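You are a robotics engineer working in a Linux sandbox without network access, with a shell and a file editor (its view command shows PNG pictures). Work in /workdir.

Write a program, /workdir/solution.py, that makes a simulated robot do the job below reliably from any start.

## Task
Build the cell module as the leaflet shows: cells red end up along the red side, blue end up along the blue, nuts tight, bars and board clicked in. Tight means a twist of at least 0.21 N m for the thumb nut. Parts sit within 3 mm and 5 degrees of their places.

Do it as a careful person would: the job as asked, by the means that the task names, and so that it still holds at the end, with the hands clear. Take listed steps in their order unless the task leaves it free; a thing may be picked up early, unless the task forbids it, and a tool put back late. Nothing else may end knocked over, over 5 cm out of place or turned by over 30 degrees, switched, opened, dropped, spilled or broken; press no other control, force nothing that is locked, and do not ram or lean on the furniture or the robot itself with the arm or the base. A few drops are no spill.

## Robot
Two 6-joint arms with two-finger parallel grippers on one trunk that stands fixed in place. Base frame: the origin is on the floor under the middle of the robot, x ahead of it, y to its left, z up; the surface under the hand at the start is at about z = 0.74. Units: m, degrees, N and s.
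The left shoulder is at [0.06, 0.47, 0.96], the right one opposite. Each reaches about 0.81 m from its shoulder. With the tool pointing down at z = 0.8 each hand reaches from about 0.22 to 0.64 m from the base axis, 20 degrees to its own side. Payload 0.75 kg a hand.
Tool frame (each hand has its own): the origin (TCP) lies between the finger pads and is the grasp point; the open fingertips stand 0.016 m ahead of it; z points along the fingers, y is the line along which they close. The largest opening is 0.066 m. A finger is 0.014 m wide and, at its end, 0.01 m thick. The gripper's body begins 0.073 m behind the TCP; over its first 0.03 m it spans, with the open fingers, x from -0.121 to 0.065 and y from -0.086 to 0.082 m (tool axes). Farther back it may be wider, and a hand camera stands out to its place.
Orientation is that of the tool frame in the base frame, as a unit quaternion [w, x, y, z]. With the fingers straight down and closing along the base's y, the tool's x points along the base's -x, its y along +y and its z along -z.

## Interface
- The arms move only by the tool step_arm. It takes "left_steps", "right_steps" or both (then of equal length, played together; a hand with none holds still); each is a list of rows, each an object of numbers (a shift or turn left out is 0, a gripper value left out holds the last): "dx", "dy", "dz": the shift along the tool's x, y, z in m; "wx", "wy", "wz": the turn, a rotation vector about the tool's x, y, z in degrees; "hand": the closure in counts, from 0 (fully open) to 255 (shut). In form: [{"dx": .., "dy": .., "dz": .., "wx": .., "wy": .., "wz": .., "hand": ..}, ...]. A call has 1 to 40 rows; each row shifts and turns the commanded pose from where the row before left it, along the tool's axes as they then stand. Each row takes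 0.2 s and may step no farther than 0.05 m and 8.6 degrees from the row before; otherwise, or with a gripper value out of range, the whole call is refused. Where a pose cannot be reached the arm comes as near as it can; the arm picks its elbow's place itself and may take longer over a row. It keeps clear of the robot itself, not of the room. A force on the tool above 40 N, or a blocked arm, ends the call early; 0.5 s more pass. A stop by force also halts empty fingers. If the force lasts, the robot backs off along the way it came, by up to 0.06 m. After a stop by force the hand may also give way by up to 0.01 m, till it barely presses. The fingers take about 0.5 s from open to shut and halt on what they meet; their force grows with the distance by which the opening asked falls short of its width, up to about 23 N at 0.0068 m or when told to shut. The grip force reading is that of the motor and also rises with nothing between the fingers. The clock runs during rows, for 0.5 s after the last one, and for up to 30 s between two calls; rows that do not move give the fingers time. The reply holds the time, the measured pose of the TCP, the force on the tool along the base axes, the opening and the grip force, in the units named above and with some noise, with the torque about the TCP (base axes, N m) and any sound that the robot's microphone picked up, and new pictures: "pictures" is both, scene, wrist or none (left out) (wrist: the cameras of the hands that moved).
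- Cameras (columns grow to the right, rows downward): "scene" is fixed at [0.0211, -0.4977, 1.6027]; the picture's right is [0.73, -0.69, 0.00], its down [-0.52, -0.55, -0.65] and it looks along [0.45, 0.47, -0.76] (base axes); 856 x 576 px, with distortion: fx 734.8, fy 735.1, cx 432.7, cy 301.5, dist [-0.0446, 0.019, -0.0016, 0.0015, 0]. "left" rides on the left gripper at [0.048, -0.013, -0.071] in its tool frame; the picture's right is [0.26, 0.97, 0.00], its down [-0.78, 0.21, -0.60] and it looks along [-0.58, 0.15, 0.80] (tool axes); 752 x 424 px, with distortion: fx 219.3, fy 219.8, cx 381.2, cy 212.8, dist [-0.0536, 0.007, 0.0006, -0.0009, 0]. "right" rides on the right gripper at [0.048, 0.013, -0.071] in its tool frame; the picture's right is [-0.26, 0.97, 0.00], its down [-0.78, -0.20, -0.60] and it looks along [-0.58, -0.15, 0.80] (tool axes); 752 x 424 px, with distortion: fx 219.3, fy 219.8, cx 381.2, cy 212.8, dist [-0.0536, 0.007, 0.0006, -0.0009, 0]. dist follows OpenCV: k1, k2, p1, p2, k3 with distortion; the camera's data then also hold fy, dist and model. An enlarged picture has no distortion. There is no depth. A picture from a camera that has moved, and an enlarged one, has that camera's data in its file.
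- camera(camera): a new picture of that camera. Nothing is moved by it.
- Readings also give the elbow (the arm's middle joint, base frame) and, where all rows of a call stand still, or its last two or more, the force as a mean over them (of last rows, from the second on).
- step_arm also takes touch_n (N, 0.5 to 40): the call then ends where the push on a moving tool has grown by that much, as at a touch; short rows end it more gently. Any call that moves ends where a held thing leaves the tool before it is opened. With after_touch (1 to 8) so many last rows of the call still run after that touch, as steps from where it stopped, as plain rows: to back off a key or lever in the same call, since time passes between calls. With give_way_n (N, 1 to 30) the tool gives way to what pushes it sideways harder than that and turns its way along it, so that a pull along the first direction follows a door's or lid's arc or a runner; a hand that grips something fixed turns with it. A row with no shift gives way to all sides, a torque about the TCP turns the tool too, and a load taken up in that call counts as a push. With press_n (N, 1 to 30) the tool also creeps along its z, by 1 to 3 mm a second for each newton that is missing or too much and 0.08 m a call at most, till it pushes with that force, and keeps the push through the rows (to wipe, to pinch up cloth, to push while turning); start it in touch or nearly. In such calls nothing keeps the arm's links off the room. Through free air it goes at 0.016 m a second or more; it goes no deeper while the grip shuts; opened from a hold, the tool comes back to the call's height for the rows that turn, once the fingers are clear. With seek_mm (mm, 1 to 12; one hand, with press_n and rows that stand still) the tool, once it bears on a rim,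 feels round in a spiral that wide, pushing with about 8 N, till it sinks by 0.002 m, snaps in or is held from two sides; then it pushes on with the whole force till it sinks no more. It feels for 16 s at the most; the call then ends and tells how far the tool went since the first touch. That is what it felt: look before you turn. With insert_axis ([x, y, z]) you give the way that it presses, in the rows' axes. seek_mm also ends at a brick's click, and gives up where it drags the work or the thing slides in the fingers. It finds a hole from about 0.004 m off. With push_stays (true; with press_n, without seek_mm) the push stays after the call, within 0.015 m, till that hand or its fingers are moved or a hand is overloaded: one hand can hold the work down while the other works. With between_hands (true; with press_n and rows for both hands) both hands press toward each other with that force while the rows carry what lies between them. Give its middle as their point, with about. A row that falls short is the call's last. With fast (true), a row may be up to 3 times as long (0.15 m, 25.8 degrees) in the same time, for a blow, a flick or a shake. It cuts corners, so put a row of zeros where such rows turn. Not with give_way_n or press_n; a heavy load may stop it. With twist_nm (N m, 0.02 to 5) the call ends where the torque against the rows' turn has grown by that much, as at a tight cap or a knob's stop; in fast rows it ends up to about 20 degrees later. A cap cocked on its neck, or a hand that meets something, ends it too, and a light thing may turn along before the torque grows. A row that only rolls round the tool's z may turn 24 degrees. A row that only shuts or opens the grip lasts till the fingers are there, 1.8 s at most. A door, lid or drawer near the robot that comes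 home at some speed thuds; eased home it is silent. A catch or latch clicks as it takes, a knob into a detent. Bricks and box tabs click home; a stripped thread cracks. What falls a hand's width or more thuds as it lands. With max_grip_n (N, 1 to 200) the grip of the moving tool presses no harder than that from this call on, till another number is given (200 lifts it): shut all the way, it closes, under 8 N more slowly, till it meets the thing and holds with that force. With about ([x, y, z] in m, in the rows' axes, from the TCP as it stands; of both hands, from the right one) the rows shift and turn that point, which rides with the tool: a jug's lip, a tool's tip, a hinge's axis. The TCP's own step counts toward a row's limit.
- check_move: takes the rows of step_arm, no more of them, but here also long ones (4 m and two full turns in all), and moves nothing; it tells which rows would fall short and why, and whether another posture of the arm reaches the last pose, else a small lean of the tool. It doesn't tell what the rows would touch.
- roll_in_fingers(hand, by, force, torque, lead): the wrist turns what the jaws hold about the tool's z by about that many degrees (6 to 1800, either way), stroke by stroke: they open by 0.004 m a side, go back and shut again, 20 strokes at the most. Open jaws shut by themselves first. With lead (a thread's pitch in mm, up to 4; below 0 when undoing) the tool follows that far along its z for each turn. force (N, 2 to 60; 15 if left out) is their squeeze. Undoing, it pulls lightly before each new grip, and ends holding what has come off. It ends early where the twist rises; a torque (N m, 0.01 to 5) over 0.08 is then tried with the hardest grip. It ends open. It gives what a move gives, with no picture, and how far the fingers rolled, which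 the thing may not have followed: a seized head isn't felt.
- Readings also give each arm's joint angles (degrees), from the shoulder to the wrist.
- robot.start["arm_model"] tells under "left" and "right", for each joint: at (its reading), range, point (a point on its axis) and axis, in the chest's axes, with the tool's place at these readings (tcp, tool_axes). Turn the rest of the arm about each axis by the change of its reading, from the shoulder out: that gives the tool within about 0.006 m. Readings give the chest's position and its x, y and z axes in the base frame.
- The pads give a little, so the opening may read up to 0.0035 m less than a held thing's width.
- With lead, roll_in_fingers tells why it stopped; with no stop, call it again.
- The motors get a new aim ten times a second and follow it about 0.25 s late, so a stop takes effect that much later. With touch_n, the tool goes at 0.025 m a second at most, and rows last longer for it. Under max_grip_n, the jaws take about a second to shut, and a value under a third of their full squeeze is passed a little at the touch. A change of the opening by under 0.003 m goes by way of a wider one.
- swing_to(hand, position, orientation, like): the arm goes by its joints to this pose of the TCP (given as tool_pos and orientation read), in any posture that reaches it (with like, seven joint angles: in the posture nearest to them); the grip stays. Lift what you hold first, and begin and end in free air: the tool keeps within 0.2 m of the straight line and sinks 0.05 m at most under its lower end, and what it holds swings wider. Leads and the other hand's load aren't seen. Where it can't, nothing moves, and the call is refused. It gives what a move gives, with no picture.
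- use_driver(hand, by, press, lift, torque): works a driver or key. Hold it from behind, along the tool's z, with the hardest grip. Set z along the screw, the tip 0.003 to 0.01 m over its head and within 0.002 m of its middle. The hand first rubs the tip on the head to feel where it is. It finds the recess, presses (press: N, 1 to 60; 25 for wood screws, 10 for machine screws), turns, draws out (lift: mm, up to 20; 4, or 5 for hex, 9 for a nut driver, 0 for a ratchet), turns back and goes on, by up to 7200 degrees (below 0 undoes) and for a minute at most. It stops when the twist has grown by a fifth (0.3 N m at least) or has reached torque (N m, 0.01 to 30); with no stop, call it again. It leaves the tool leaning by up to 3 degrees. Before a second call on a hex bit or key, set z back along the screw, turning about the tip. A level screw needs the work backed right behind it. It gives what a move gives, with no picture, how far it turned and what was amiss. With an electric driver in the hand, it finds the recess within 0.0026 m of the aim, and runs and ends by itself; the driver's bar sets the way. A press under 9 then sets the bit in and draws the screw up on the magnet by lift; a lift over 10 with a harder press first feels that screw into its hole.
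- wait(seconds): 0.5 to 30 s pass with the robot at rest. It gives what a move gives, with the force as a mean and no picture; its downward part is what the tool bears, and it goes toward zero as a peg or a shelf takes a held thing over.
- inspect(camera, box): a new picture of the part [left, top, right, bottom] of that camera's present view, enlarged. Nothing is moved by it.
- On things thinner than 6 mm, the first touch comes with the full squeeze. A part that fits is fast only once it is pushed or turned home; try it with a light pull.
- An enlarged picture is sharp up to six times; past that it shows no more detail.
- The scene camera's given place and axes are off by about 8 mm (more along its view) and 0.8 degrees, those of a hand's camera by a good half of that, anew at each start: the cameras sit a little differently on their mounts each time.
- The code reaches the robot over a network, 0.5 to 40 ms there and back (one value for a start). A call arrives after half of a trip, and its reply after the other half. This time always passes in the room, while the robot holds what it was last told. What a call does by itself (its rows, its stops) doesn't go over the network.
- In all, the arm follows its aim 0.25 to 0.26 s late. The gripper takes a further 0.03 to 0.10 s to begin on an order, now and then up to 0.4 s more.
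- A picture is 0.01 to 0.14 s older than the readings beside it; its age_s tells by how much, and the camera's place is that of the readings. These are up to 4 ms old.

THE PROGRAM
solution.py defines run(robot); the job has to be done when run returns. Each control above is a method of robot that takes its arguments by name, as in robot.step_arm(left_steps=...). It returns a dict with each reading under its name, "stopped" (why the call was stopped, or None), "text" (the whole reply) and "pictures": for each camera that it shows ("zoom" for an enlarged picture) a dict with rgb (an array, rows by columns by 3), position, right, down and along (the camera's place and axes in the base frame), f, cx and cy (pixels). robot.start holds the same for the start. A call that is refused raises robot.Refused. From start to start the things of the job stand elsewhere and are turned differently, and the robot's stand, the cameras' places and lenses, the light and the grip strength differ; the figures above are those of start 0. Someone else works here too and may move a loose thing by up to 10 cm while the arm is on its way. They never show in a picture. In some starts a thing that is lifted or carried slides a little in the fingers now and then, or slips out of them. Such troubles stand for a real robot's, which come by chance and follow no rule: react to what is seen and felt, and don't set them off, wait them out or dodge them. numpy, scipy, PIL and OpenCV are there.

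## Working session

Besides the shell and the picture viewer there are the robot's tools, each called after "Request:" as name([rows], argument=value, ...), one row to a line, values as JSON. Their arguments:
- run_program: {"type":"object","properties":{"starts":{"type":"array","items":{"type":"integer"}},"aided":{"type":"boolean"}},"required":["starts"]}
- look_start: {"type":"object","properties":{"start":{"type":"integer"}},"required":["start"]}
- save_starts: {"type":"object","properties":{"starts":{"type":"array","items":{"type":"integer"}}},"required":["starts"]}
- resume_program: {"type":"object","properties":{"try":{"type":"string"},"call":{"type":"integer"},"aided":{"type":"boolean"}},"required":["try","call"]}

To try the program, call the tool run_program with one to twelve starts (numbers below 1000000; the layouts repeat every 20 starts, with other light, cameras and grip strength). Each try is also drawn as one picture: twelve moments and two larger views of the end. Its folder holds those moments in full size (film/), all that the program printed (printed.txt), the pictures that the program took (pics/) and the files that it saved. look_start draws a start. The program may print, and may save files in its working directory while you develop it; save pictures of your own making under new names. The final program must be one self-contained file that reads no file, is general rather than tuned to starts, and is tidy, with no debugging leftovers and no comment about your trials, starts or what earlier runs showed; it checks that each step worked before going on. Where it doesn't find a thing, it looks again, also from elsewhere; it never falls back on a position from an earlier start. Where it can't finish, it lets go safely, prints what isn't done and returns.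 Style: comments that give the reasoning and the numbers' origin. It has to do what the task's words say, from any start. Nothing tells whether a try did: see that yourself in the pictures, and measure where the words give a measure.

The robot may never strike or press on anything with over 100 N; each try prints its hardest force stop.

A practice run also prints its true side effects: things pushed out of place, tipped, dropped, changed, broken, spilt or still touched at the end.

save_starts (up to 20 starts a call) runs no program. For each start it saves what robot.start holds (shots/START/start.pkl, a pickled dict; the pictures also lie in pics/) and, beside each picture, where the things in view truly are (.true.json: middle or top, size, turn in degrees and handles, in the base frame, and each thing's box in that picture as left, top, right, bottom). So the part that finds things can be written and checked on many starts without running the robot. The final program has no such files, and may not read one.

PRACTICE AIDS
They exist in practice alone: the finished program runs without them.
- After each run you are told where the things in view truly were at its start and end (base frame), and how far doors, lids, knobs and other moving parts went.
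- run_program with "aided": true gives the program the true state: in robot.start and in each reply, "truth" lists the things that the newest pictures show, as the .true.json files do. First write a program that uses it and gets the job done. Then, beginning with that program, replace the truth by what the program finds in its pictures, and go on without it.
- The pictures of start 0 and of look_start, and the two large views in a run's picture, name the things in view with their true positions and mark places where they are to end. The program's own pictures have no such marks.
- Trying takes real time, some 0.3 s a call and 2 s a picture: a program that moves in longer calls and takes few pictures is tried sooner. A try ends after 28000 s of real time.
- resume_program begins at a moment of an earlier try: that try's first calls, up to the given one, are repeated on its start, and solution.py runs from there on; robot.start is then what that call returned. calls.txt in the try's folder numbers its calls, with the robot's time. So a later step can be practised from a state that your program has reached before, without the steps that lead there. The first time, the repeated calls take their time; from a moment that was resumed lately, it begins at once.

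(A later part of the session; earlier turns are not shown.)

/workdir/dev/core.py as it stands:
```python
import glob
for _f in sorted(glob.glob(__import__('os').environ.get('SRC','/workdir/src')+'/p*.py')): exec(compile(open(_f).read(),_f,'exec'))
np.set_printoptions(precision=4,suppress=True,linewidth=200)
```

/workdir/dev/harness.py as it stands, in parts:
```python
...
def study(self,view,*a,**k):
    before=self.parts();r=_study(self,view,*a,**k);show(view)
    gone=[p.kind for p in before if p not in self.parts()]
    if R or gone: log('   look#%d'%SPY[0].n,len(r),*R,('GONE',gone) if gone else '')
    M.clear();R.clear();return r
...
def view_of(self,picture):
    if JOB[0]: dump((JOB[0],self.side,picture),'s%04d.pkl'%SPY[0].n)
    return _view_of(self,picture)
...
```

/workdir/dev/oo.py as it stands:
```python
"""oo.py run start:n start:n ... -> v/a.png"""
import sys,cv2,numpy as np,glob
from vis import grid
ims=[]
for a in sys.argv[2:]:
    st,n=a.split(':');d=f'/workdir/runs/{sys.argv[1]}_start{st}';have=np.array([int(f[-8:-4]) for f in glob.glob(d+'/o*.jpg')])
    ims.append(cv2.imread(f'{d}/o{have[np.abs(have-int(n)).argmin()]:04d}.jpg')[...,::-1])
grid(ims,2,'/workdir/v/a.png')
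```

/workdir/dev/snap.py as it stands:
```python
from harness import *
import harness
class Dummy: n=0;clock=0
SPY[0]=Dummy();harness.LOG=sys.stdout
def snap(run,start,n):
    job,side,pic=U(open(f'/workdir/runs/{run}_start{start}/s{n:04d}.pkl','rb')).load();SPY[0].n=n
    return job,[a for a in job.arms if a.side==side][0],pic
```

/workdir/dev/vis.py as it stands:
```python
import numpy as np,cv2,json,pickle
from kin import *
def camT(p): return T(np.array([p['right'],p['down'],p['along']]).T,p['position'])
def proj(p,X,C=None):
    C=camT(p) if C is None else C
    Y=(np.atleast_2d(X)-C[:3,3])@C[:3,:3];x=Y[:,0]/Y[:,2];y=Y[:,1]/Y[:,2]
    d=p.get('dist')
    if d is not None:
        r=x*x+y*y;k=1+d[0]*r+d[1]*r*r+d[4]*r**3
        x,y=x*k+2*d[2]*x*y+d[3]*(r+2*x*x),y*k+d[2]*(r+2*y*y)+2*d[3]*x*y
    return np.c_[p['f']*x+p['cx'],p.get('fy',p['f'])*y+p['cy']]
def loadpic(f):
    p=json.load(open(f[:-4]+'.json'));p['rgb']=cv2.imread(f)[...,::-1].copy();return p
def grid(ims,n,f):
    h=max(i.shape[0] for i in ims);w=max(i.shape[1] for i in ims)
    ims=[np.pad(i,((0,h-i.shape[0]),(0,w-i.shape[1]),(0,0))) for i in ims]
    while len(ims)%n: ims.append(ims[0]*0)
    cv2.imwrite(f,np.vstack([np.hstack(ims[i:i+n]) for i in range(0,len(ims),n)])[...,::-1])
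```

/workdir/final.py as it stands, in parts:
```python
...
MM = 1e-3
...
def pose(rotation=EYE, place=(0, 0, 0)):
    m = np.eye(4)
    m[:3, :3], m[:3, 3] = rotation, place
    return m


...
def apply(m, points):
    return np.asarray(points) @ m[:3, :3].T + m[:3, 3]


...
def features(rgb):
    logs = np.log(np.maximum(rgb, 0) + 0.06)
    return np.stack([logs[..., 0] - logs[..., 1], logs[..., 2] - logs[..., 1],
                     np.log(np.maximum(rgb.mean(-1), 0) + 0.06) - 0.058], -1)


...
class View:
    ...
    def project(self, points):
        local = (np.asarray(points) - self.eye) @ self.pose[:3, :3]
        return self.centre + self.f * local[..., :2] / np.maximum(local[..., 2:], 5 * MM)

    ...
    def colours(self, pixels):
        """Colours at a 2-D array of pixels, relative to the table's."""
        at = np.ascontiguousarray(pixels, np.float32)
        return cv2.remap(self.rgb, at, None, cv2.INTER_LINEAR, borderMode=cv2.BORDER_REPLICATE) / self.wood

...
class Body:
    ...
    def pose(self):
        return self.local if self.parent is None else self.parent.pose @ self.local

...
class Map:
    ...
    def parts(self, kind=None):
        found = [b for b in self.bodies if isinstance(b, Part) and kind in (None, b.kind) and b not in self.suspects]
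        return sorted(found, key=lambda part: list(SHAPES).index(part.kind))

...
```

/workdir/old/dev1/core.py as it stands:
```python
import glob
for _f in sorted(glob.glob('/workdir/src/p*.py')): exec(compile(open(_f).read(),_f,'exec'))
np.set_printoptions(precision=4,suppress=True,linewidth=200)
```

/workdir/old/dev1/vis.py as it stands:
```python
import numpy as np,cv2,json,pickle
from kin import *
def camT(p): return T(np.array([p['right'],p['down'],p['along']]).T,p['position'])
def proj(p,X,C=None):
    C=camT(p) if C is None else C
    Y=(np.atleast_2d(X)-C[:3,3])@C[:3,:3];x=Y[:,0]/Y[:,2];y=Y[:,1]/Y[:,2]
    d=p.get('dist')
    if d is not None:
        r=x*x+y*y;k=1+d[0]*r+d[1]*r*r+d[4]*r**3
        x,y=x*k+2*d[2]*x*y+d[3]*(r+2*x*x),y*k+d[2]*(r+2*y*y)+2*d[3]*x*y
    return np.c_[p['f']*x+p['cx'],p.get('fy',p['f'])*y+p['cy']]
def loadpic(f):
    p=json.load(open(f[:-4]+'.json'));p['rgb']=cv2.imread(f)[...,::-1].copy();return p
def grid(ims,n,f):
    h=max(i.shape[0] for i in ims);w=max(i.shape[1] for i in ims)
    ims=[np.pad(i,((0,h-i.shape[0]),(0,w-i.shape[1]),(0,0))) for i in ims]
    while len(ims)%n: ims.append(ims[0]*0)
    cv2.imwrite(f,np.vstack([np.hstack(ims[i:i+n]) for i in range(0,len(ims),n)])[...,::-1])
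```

View /workdir/v/a.png

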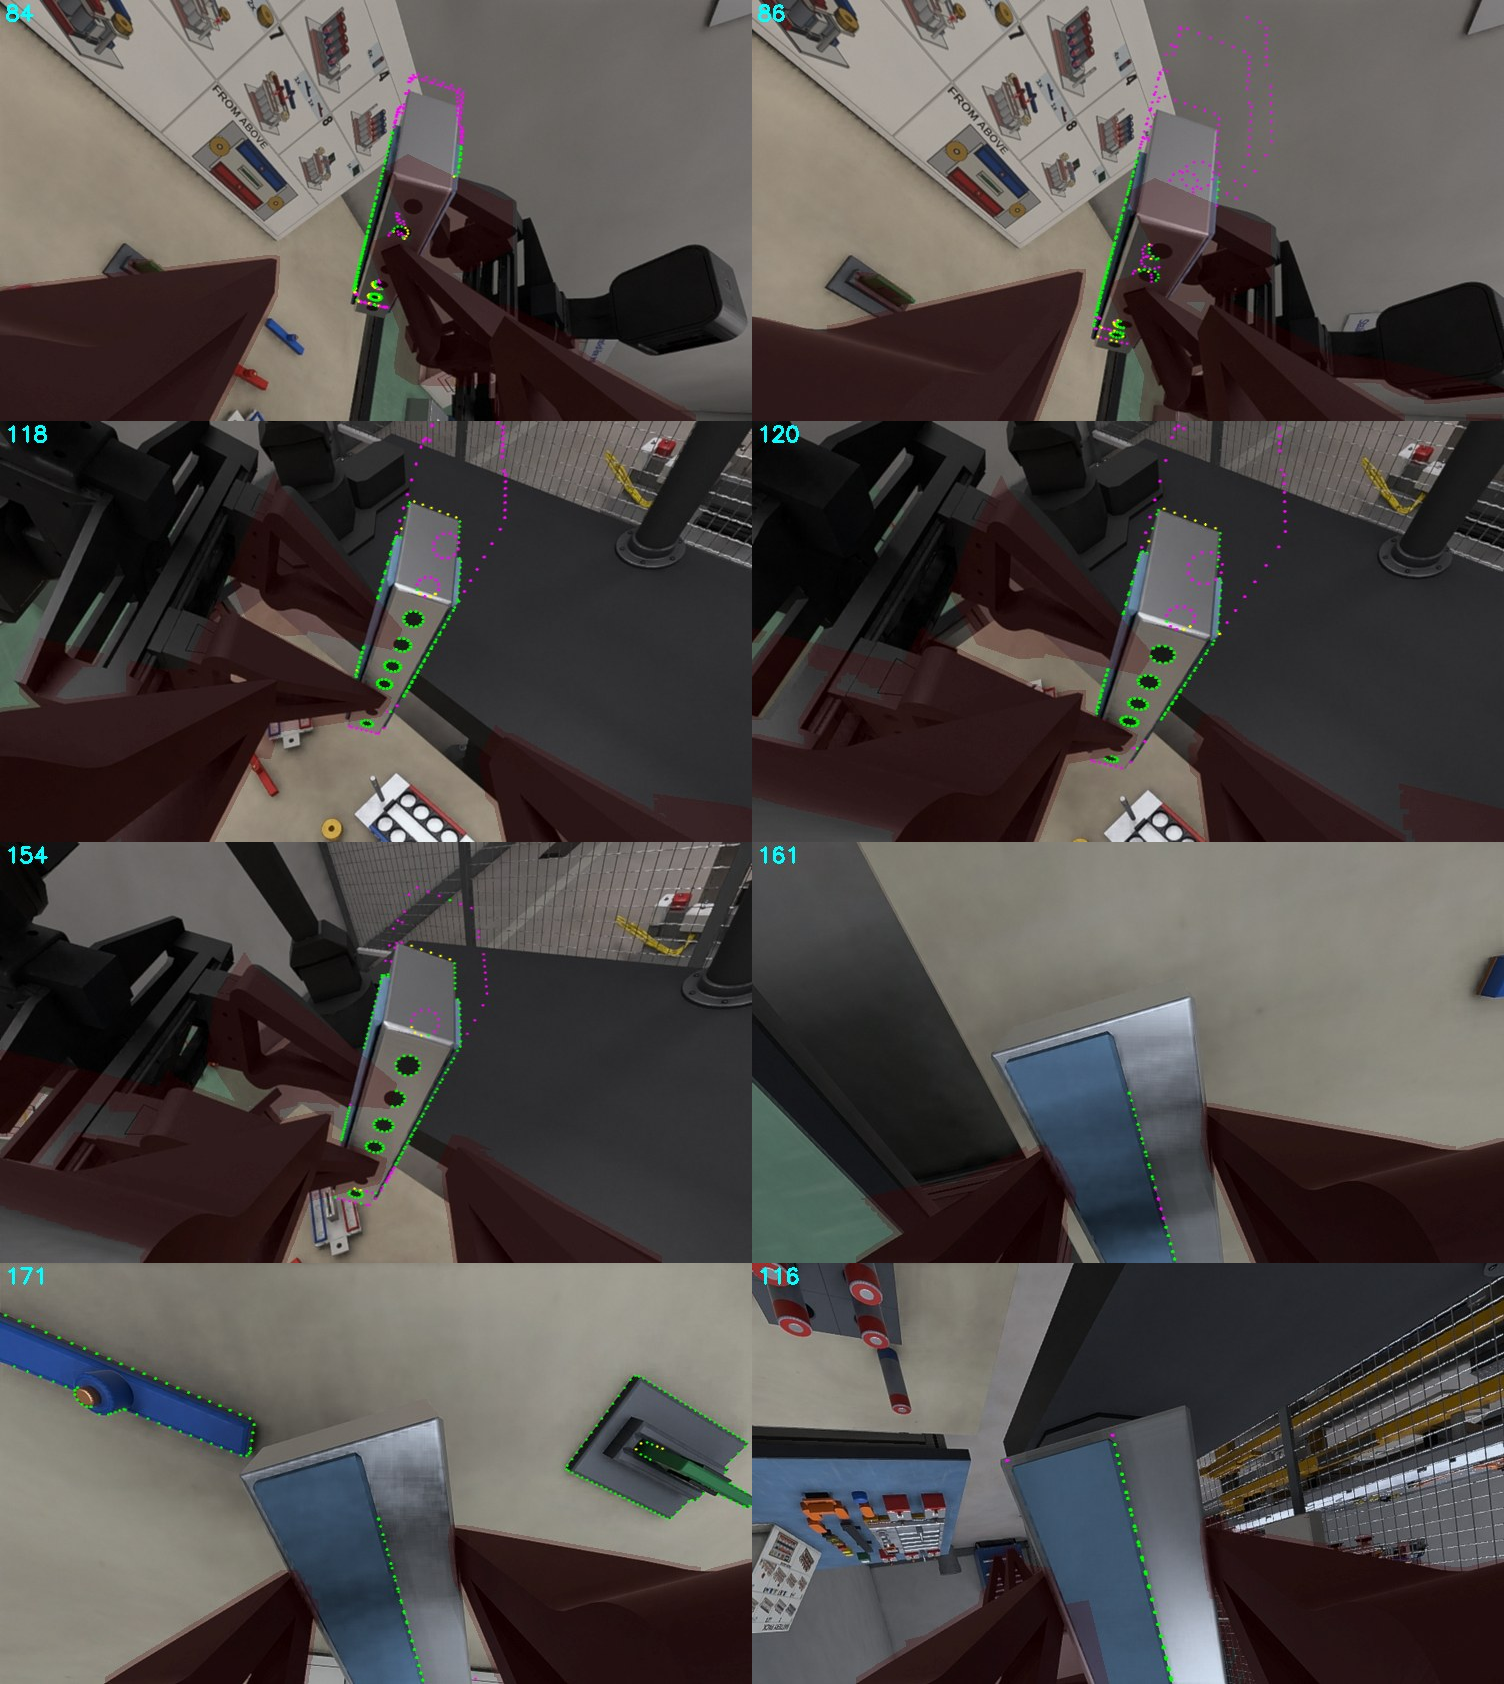

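```bash
cd /workdir; dev/W 024 109 707 900 150 | grep -E "fetch|took|shove|TROUBLE|deliver|TRUTH" | head -30; dev/W 024 103 735 800 150 | grep -E "fetch|took|shove|TROUBLE|deliver|TRUTH|ranked" | head -14;  dev/W 024 101 1387 1700 150 | grep -E "fetch|took|shove|TROUBLE|deliver|TRUTH|ranked|SKIP" | head -34
```

```text
708 t=1144 TROUBLE the board slipped out of the right hand
   TRUTH board[0.605, -0.036, 0.743] t90 y9.0
712 t=1148 shove board right 32 (602.8 -32.9 743.5) (-30.6 25.7 0.0)
   TRUTH board[0.592, -0.026, 0.743] t90 y1.0
728 t=1172 shove board right 32 (589.7 -22.5 743.5) (-30.6 25.7 0.0)
   TRUTH board[0.577, -0.015, 0.743] t90 y-4.0
746 t=1211 shove board left 32 (567.7 -3.7 756.2) (6.9 39.4 0.0)
761 t=1237 shove board right 32 (574.6 -11.2 743.5) (-30.6 25.7 0.0)
   TRUTH board[0.574, -0.014, 0.743] t90 y-14.0
780 t=1290 fetch board right -32 cost 39.87 (571.9 -10.6 743.5)
790 t=1321 took board [0.1 -0.1 1.0|11.2 -0.1 -17.3] 0.0394
792 t=1323 deliver right -32 inf inf
802 t=1344 took board [1.0 0.9 -1.1|0.1 -0.1 0.4] 0.0393
805 t=1353 deliver left -24 6.07 inf
735 t=1274 took board [0.5 -0.6 2.0|0.0 0.2 0.3] 0.0386
738 t=1280 TROUBLE the board slipped out of the right hand
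   TRUTH board[0.596, -0.209, 0.746] t100 y-58.0
   ranked#742 1.73:w1(579.7 -225.1 743.6) 1.70:w30(578.6 -225.0 747.4) 1.68:w14(579.0 -225.4 744.5) 1.66:w22(579.0 -225.5 744.6)
742 t=1284 shove board right 0 (595.2 -216.2 743.6) (-30.6 -25.7 0.0)
   TRUTH board[0.595, -0.209, 0.746] t99 y-56.0
   ranked#756 1.60:w4(580.3 -225.4 739.3) 1.54:w1(578.6 -226.6 743.5) 1.53:w1(578.4 -226.1 743.5) 1.52:w14(575.9 -227.3 750.9)
756 t=1319 fetch board right 52 cost 16.72 (590.1 -217.6 752.9)
759 t=1328 TROUBLE there was no room for the fingers beside the board
760 t=1330 shove board right 8 (592.7 -216.3 748.8) (-30.6 -25.7 0.0)
   TRUTH board[0.578, -0.224, 0.743] t90 y-53.0
   ranked#777 1.60:w1(562.0 -241.9 743.6) 1.51:w30(560.8 -242.2 749.6) 1.50:w21(561.0 -242.2 748.0) 1.50:w13(561.4 -242.1 744.2)
777 t=1354 shove board right 0 (576.2 -231.2 743.6) (-30.6 -25.7 0.0)
   TRUTH board[0.55, -0.245, 0.743] t90 y-49.0
1387 t=2500 took board [0.1 2.0 0.1|-0.0 -0.0 -0.2] 0.0059
1390 t=2506 TROUBLE the board slipped out of the right hand
   TRUTH cell[0.513, 0.319, 0.751] t90 y26.0 strip[0.318, -0.112, 0.752] t90 y0.0 board[0.517, -0.029, 0.75] t118 y-96.0
   ranked#1393 1.82:w15(499.1 -58.3 787.1) 1.82:w22(501.4 -56.6 782.0) 1.80:w36(501.2 -23.0 790.7) 1.79:w28(508.4 -17.8 775.0)
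1393 t=2509 fetch board right 46 cost 21.19 (504.7 -37.0 779.0)
   ranked#1398 1.72:w13(532.9 -30.2 741.4) 1.72:w7(532.9 -30.2 741.4) 1.70:w21(532.9 -30.1 741.3) 1.49:w21(518.1 -41.2 740.7)
1398 t=2522 TROUBLE the board was no longer where it had been seen
1399 t=2532 shove board right 16 (517.4 -28.7 749.7) (30.6 -25.7 0.0)
   TRUTH cell[0.513, 0.319, 0.751] t90 y26.0 strip[0.318, -0.112, 0.752] t90 y0.0 board[0.521, -0.03, 0.746] t103 y-96.0
   ranked#1414 1.90:w23(514.6 -56.4 772.4) 1.82:w14(509.0 -56.1 775.0) 1.80:w15(508.7 -56.4 775.8) 1.77:w13(538.7 -30.9 742.7)
1414 t=2557 fetch board left 32 cost 10.81 (509.2 -40.9 782.9)
   ranked#1420 2.02:w1(538.9 -30.9 743.5) 1.63:w0(518.0 -28.5 746.0) 0.92:w0(511.0 -17.9 746.0) 0.89:w0(538.7 -7.4 746.0)
1420 t=2579 TROUBLE the board was no longer where it had been seen
   ranked#1424 1.85:w36(510.3 -21.3 779.1) 1.84:w23(508.7 -56.2 774.6) 1.83:w31(509.4 -55.5 772.8) 1.83:w15(508.7 -56.3 774.5)
1424 t=2595 fetch board right 52 cost 24.36 (509.0 -39.2 778.1)
   ranked#1427 1.70:w16(522.9 -52.3 768.3) 1.58:w23(524.6 -52.7 770.3) 1.48:w24(523.8 -52.4 768.9) 1.12:w42(523.5 -34.8 768.0)
1427 t=2609 TROUBLE the board was no longer where it had been seen
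1428 t=2617 shove board right 16 (524.3 -34.9 770.5) (30.6 -25.7 0.0)
   ranked#1444 1.85:w15(508.6 -56.2 775.1) 1.85:w31(508.7 -56.1 774.9) 1.83:w43(509.9 -21.6 780.8) 1.83:w22(509.1 -55.8 773.9)
1444 t=2643 fetch board right 40 cost 18.92 (509.1 -39.0 778.3)
   ranked#1447 1.75:w14(537.9 -34.2 748.1) 1.71:w24(520.1 -49.2 745.2) 1.68:w22(520.1 -47.7 742.8) 1.61:w13(520.5 -48.0 742.9)
1447 t=2652 TROUBLE the board was no longer where it had been seen
1448 t=2657 fetch board right 32 cost 26.36 (520.7 -32.2 751.5)
1456 t=2671 took board [0.6 0.5 -0.0|7.2 -0.1 11.7] 0.0388
   TRUTH cell[0.513, 0.319, 0.751] t90 y26.0 strip[0.318, -0.112, 0.752] t90 y0.0
1458 t=2673 deliver right 32 inf inf
1468 t=2696 took board [1.3 0.9 1.2|0.1 0.2 0.1] 0.0387
1471 t=2704 deliver left 32 5.909 inf
   ranked#1500 1.66:w1(284.7 -90.6 751.0) 1.64:w38(320.0 -144.6 778.5) 1.62:w47(315.2 -131.1 799.7) 1.52:w44(333.0 -137.2 790.7)
SKIP board the board wouldn't stay clicked in
```

```bash
cd /workdir; python dev/oo.py 024 109:712 109:786 109:792 109:798 103:742 101:1393 101:1420 101:1465
```

```text
(no output)
```

View /workdir/v/a.png

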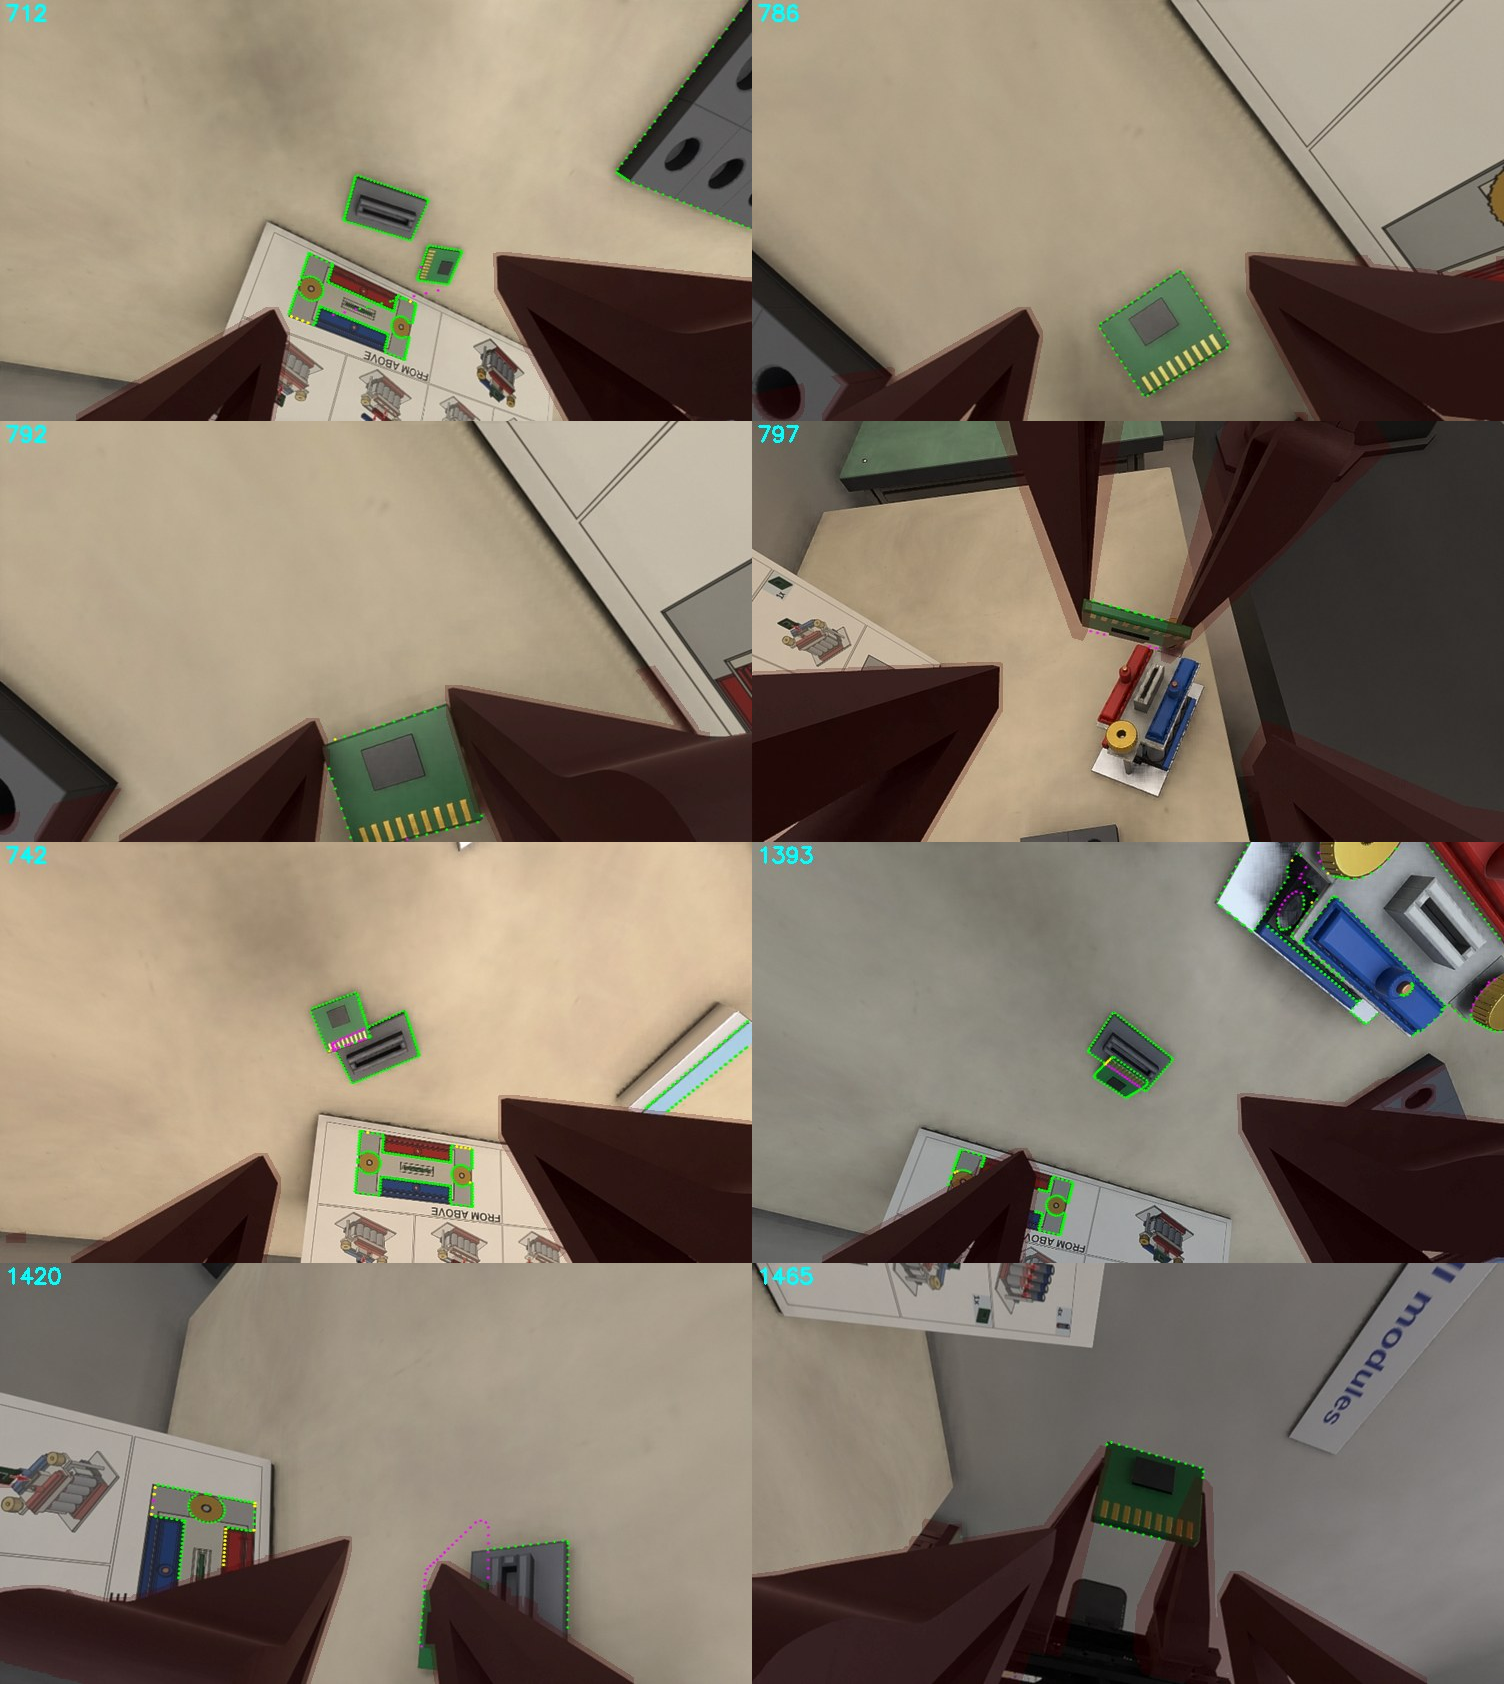

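```bash
cd /workdir/dev; cat > /tmp/x.py <<'E'
from snap import *
import harness
harness.show=lambda v:None
ims=[]
for st,n,kind,y,(x0,x1,z0,z1) in ((109,786,'board',2,(-25,25,-8,42)),(109,786,'board',3.5,(-25,25,-8,42))):
    job,arm,pic=snap('024',st,n);v=arm.view_of(pic);job.world.study(v)
    p=job.world.parts(kind)[0];print(p.pose)
    s=np.sign(p.pose[2,1])
    X,Z=np.meshgrid(np.linspace(x0,x1,500),np.linspace(z1,z0,500))
    P=apply(p.pose,np.stack([X,0*X+s*y,Z],-1)*MM)
    im=cv2.remap(v.rgb,v.project(P).astype(np.float32),None,cv2.INTER_CUBIC)
    for k in range(0,500,50): im[k,::4]=255;im[::4,k]=255
    ims.append(im)
    f=features(v.colours(v.project(P)))
    print('chip',f[250:300,220:280].mean((0,1)),'green',f[250:300,80:120].mean((0,1)))
cv2.imwrite('/workdir/v/a.png',np.hstack(ims)[...,::-1])
E
PYTHONPATH=$PYTHONPATH:/workdir/dev python /tmp/x.py
```

```text
[[ 0.9719  0.0002 -0.2356  0.5757]
 [-0.2356  0.0003 -0.9719  0.0063]
 [-0.0002  1.      0.0003  0.7436]
 [ 0.      0.      0.      1.    ]]
chip [-0.0484  0.1135 -0.5541] green [-0.43   -0.1652 -0.5007]
[[ 0.9719  0.0002 -0.2356  0.5757]
 [-0.2356  0.0003 -0.9719  0.0063]
 [-0.0002  1.      0.0003  0.7436]
 [ 0.      0.      0.      1.    ]]
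chip [-0.0486  0.1135 -0.554 ] green [-0.4297 -0.1645 -0.5025]
```

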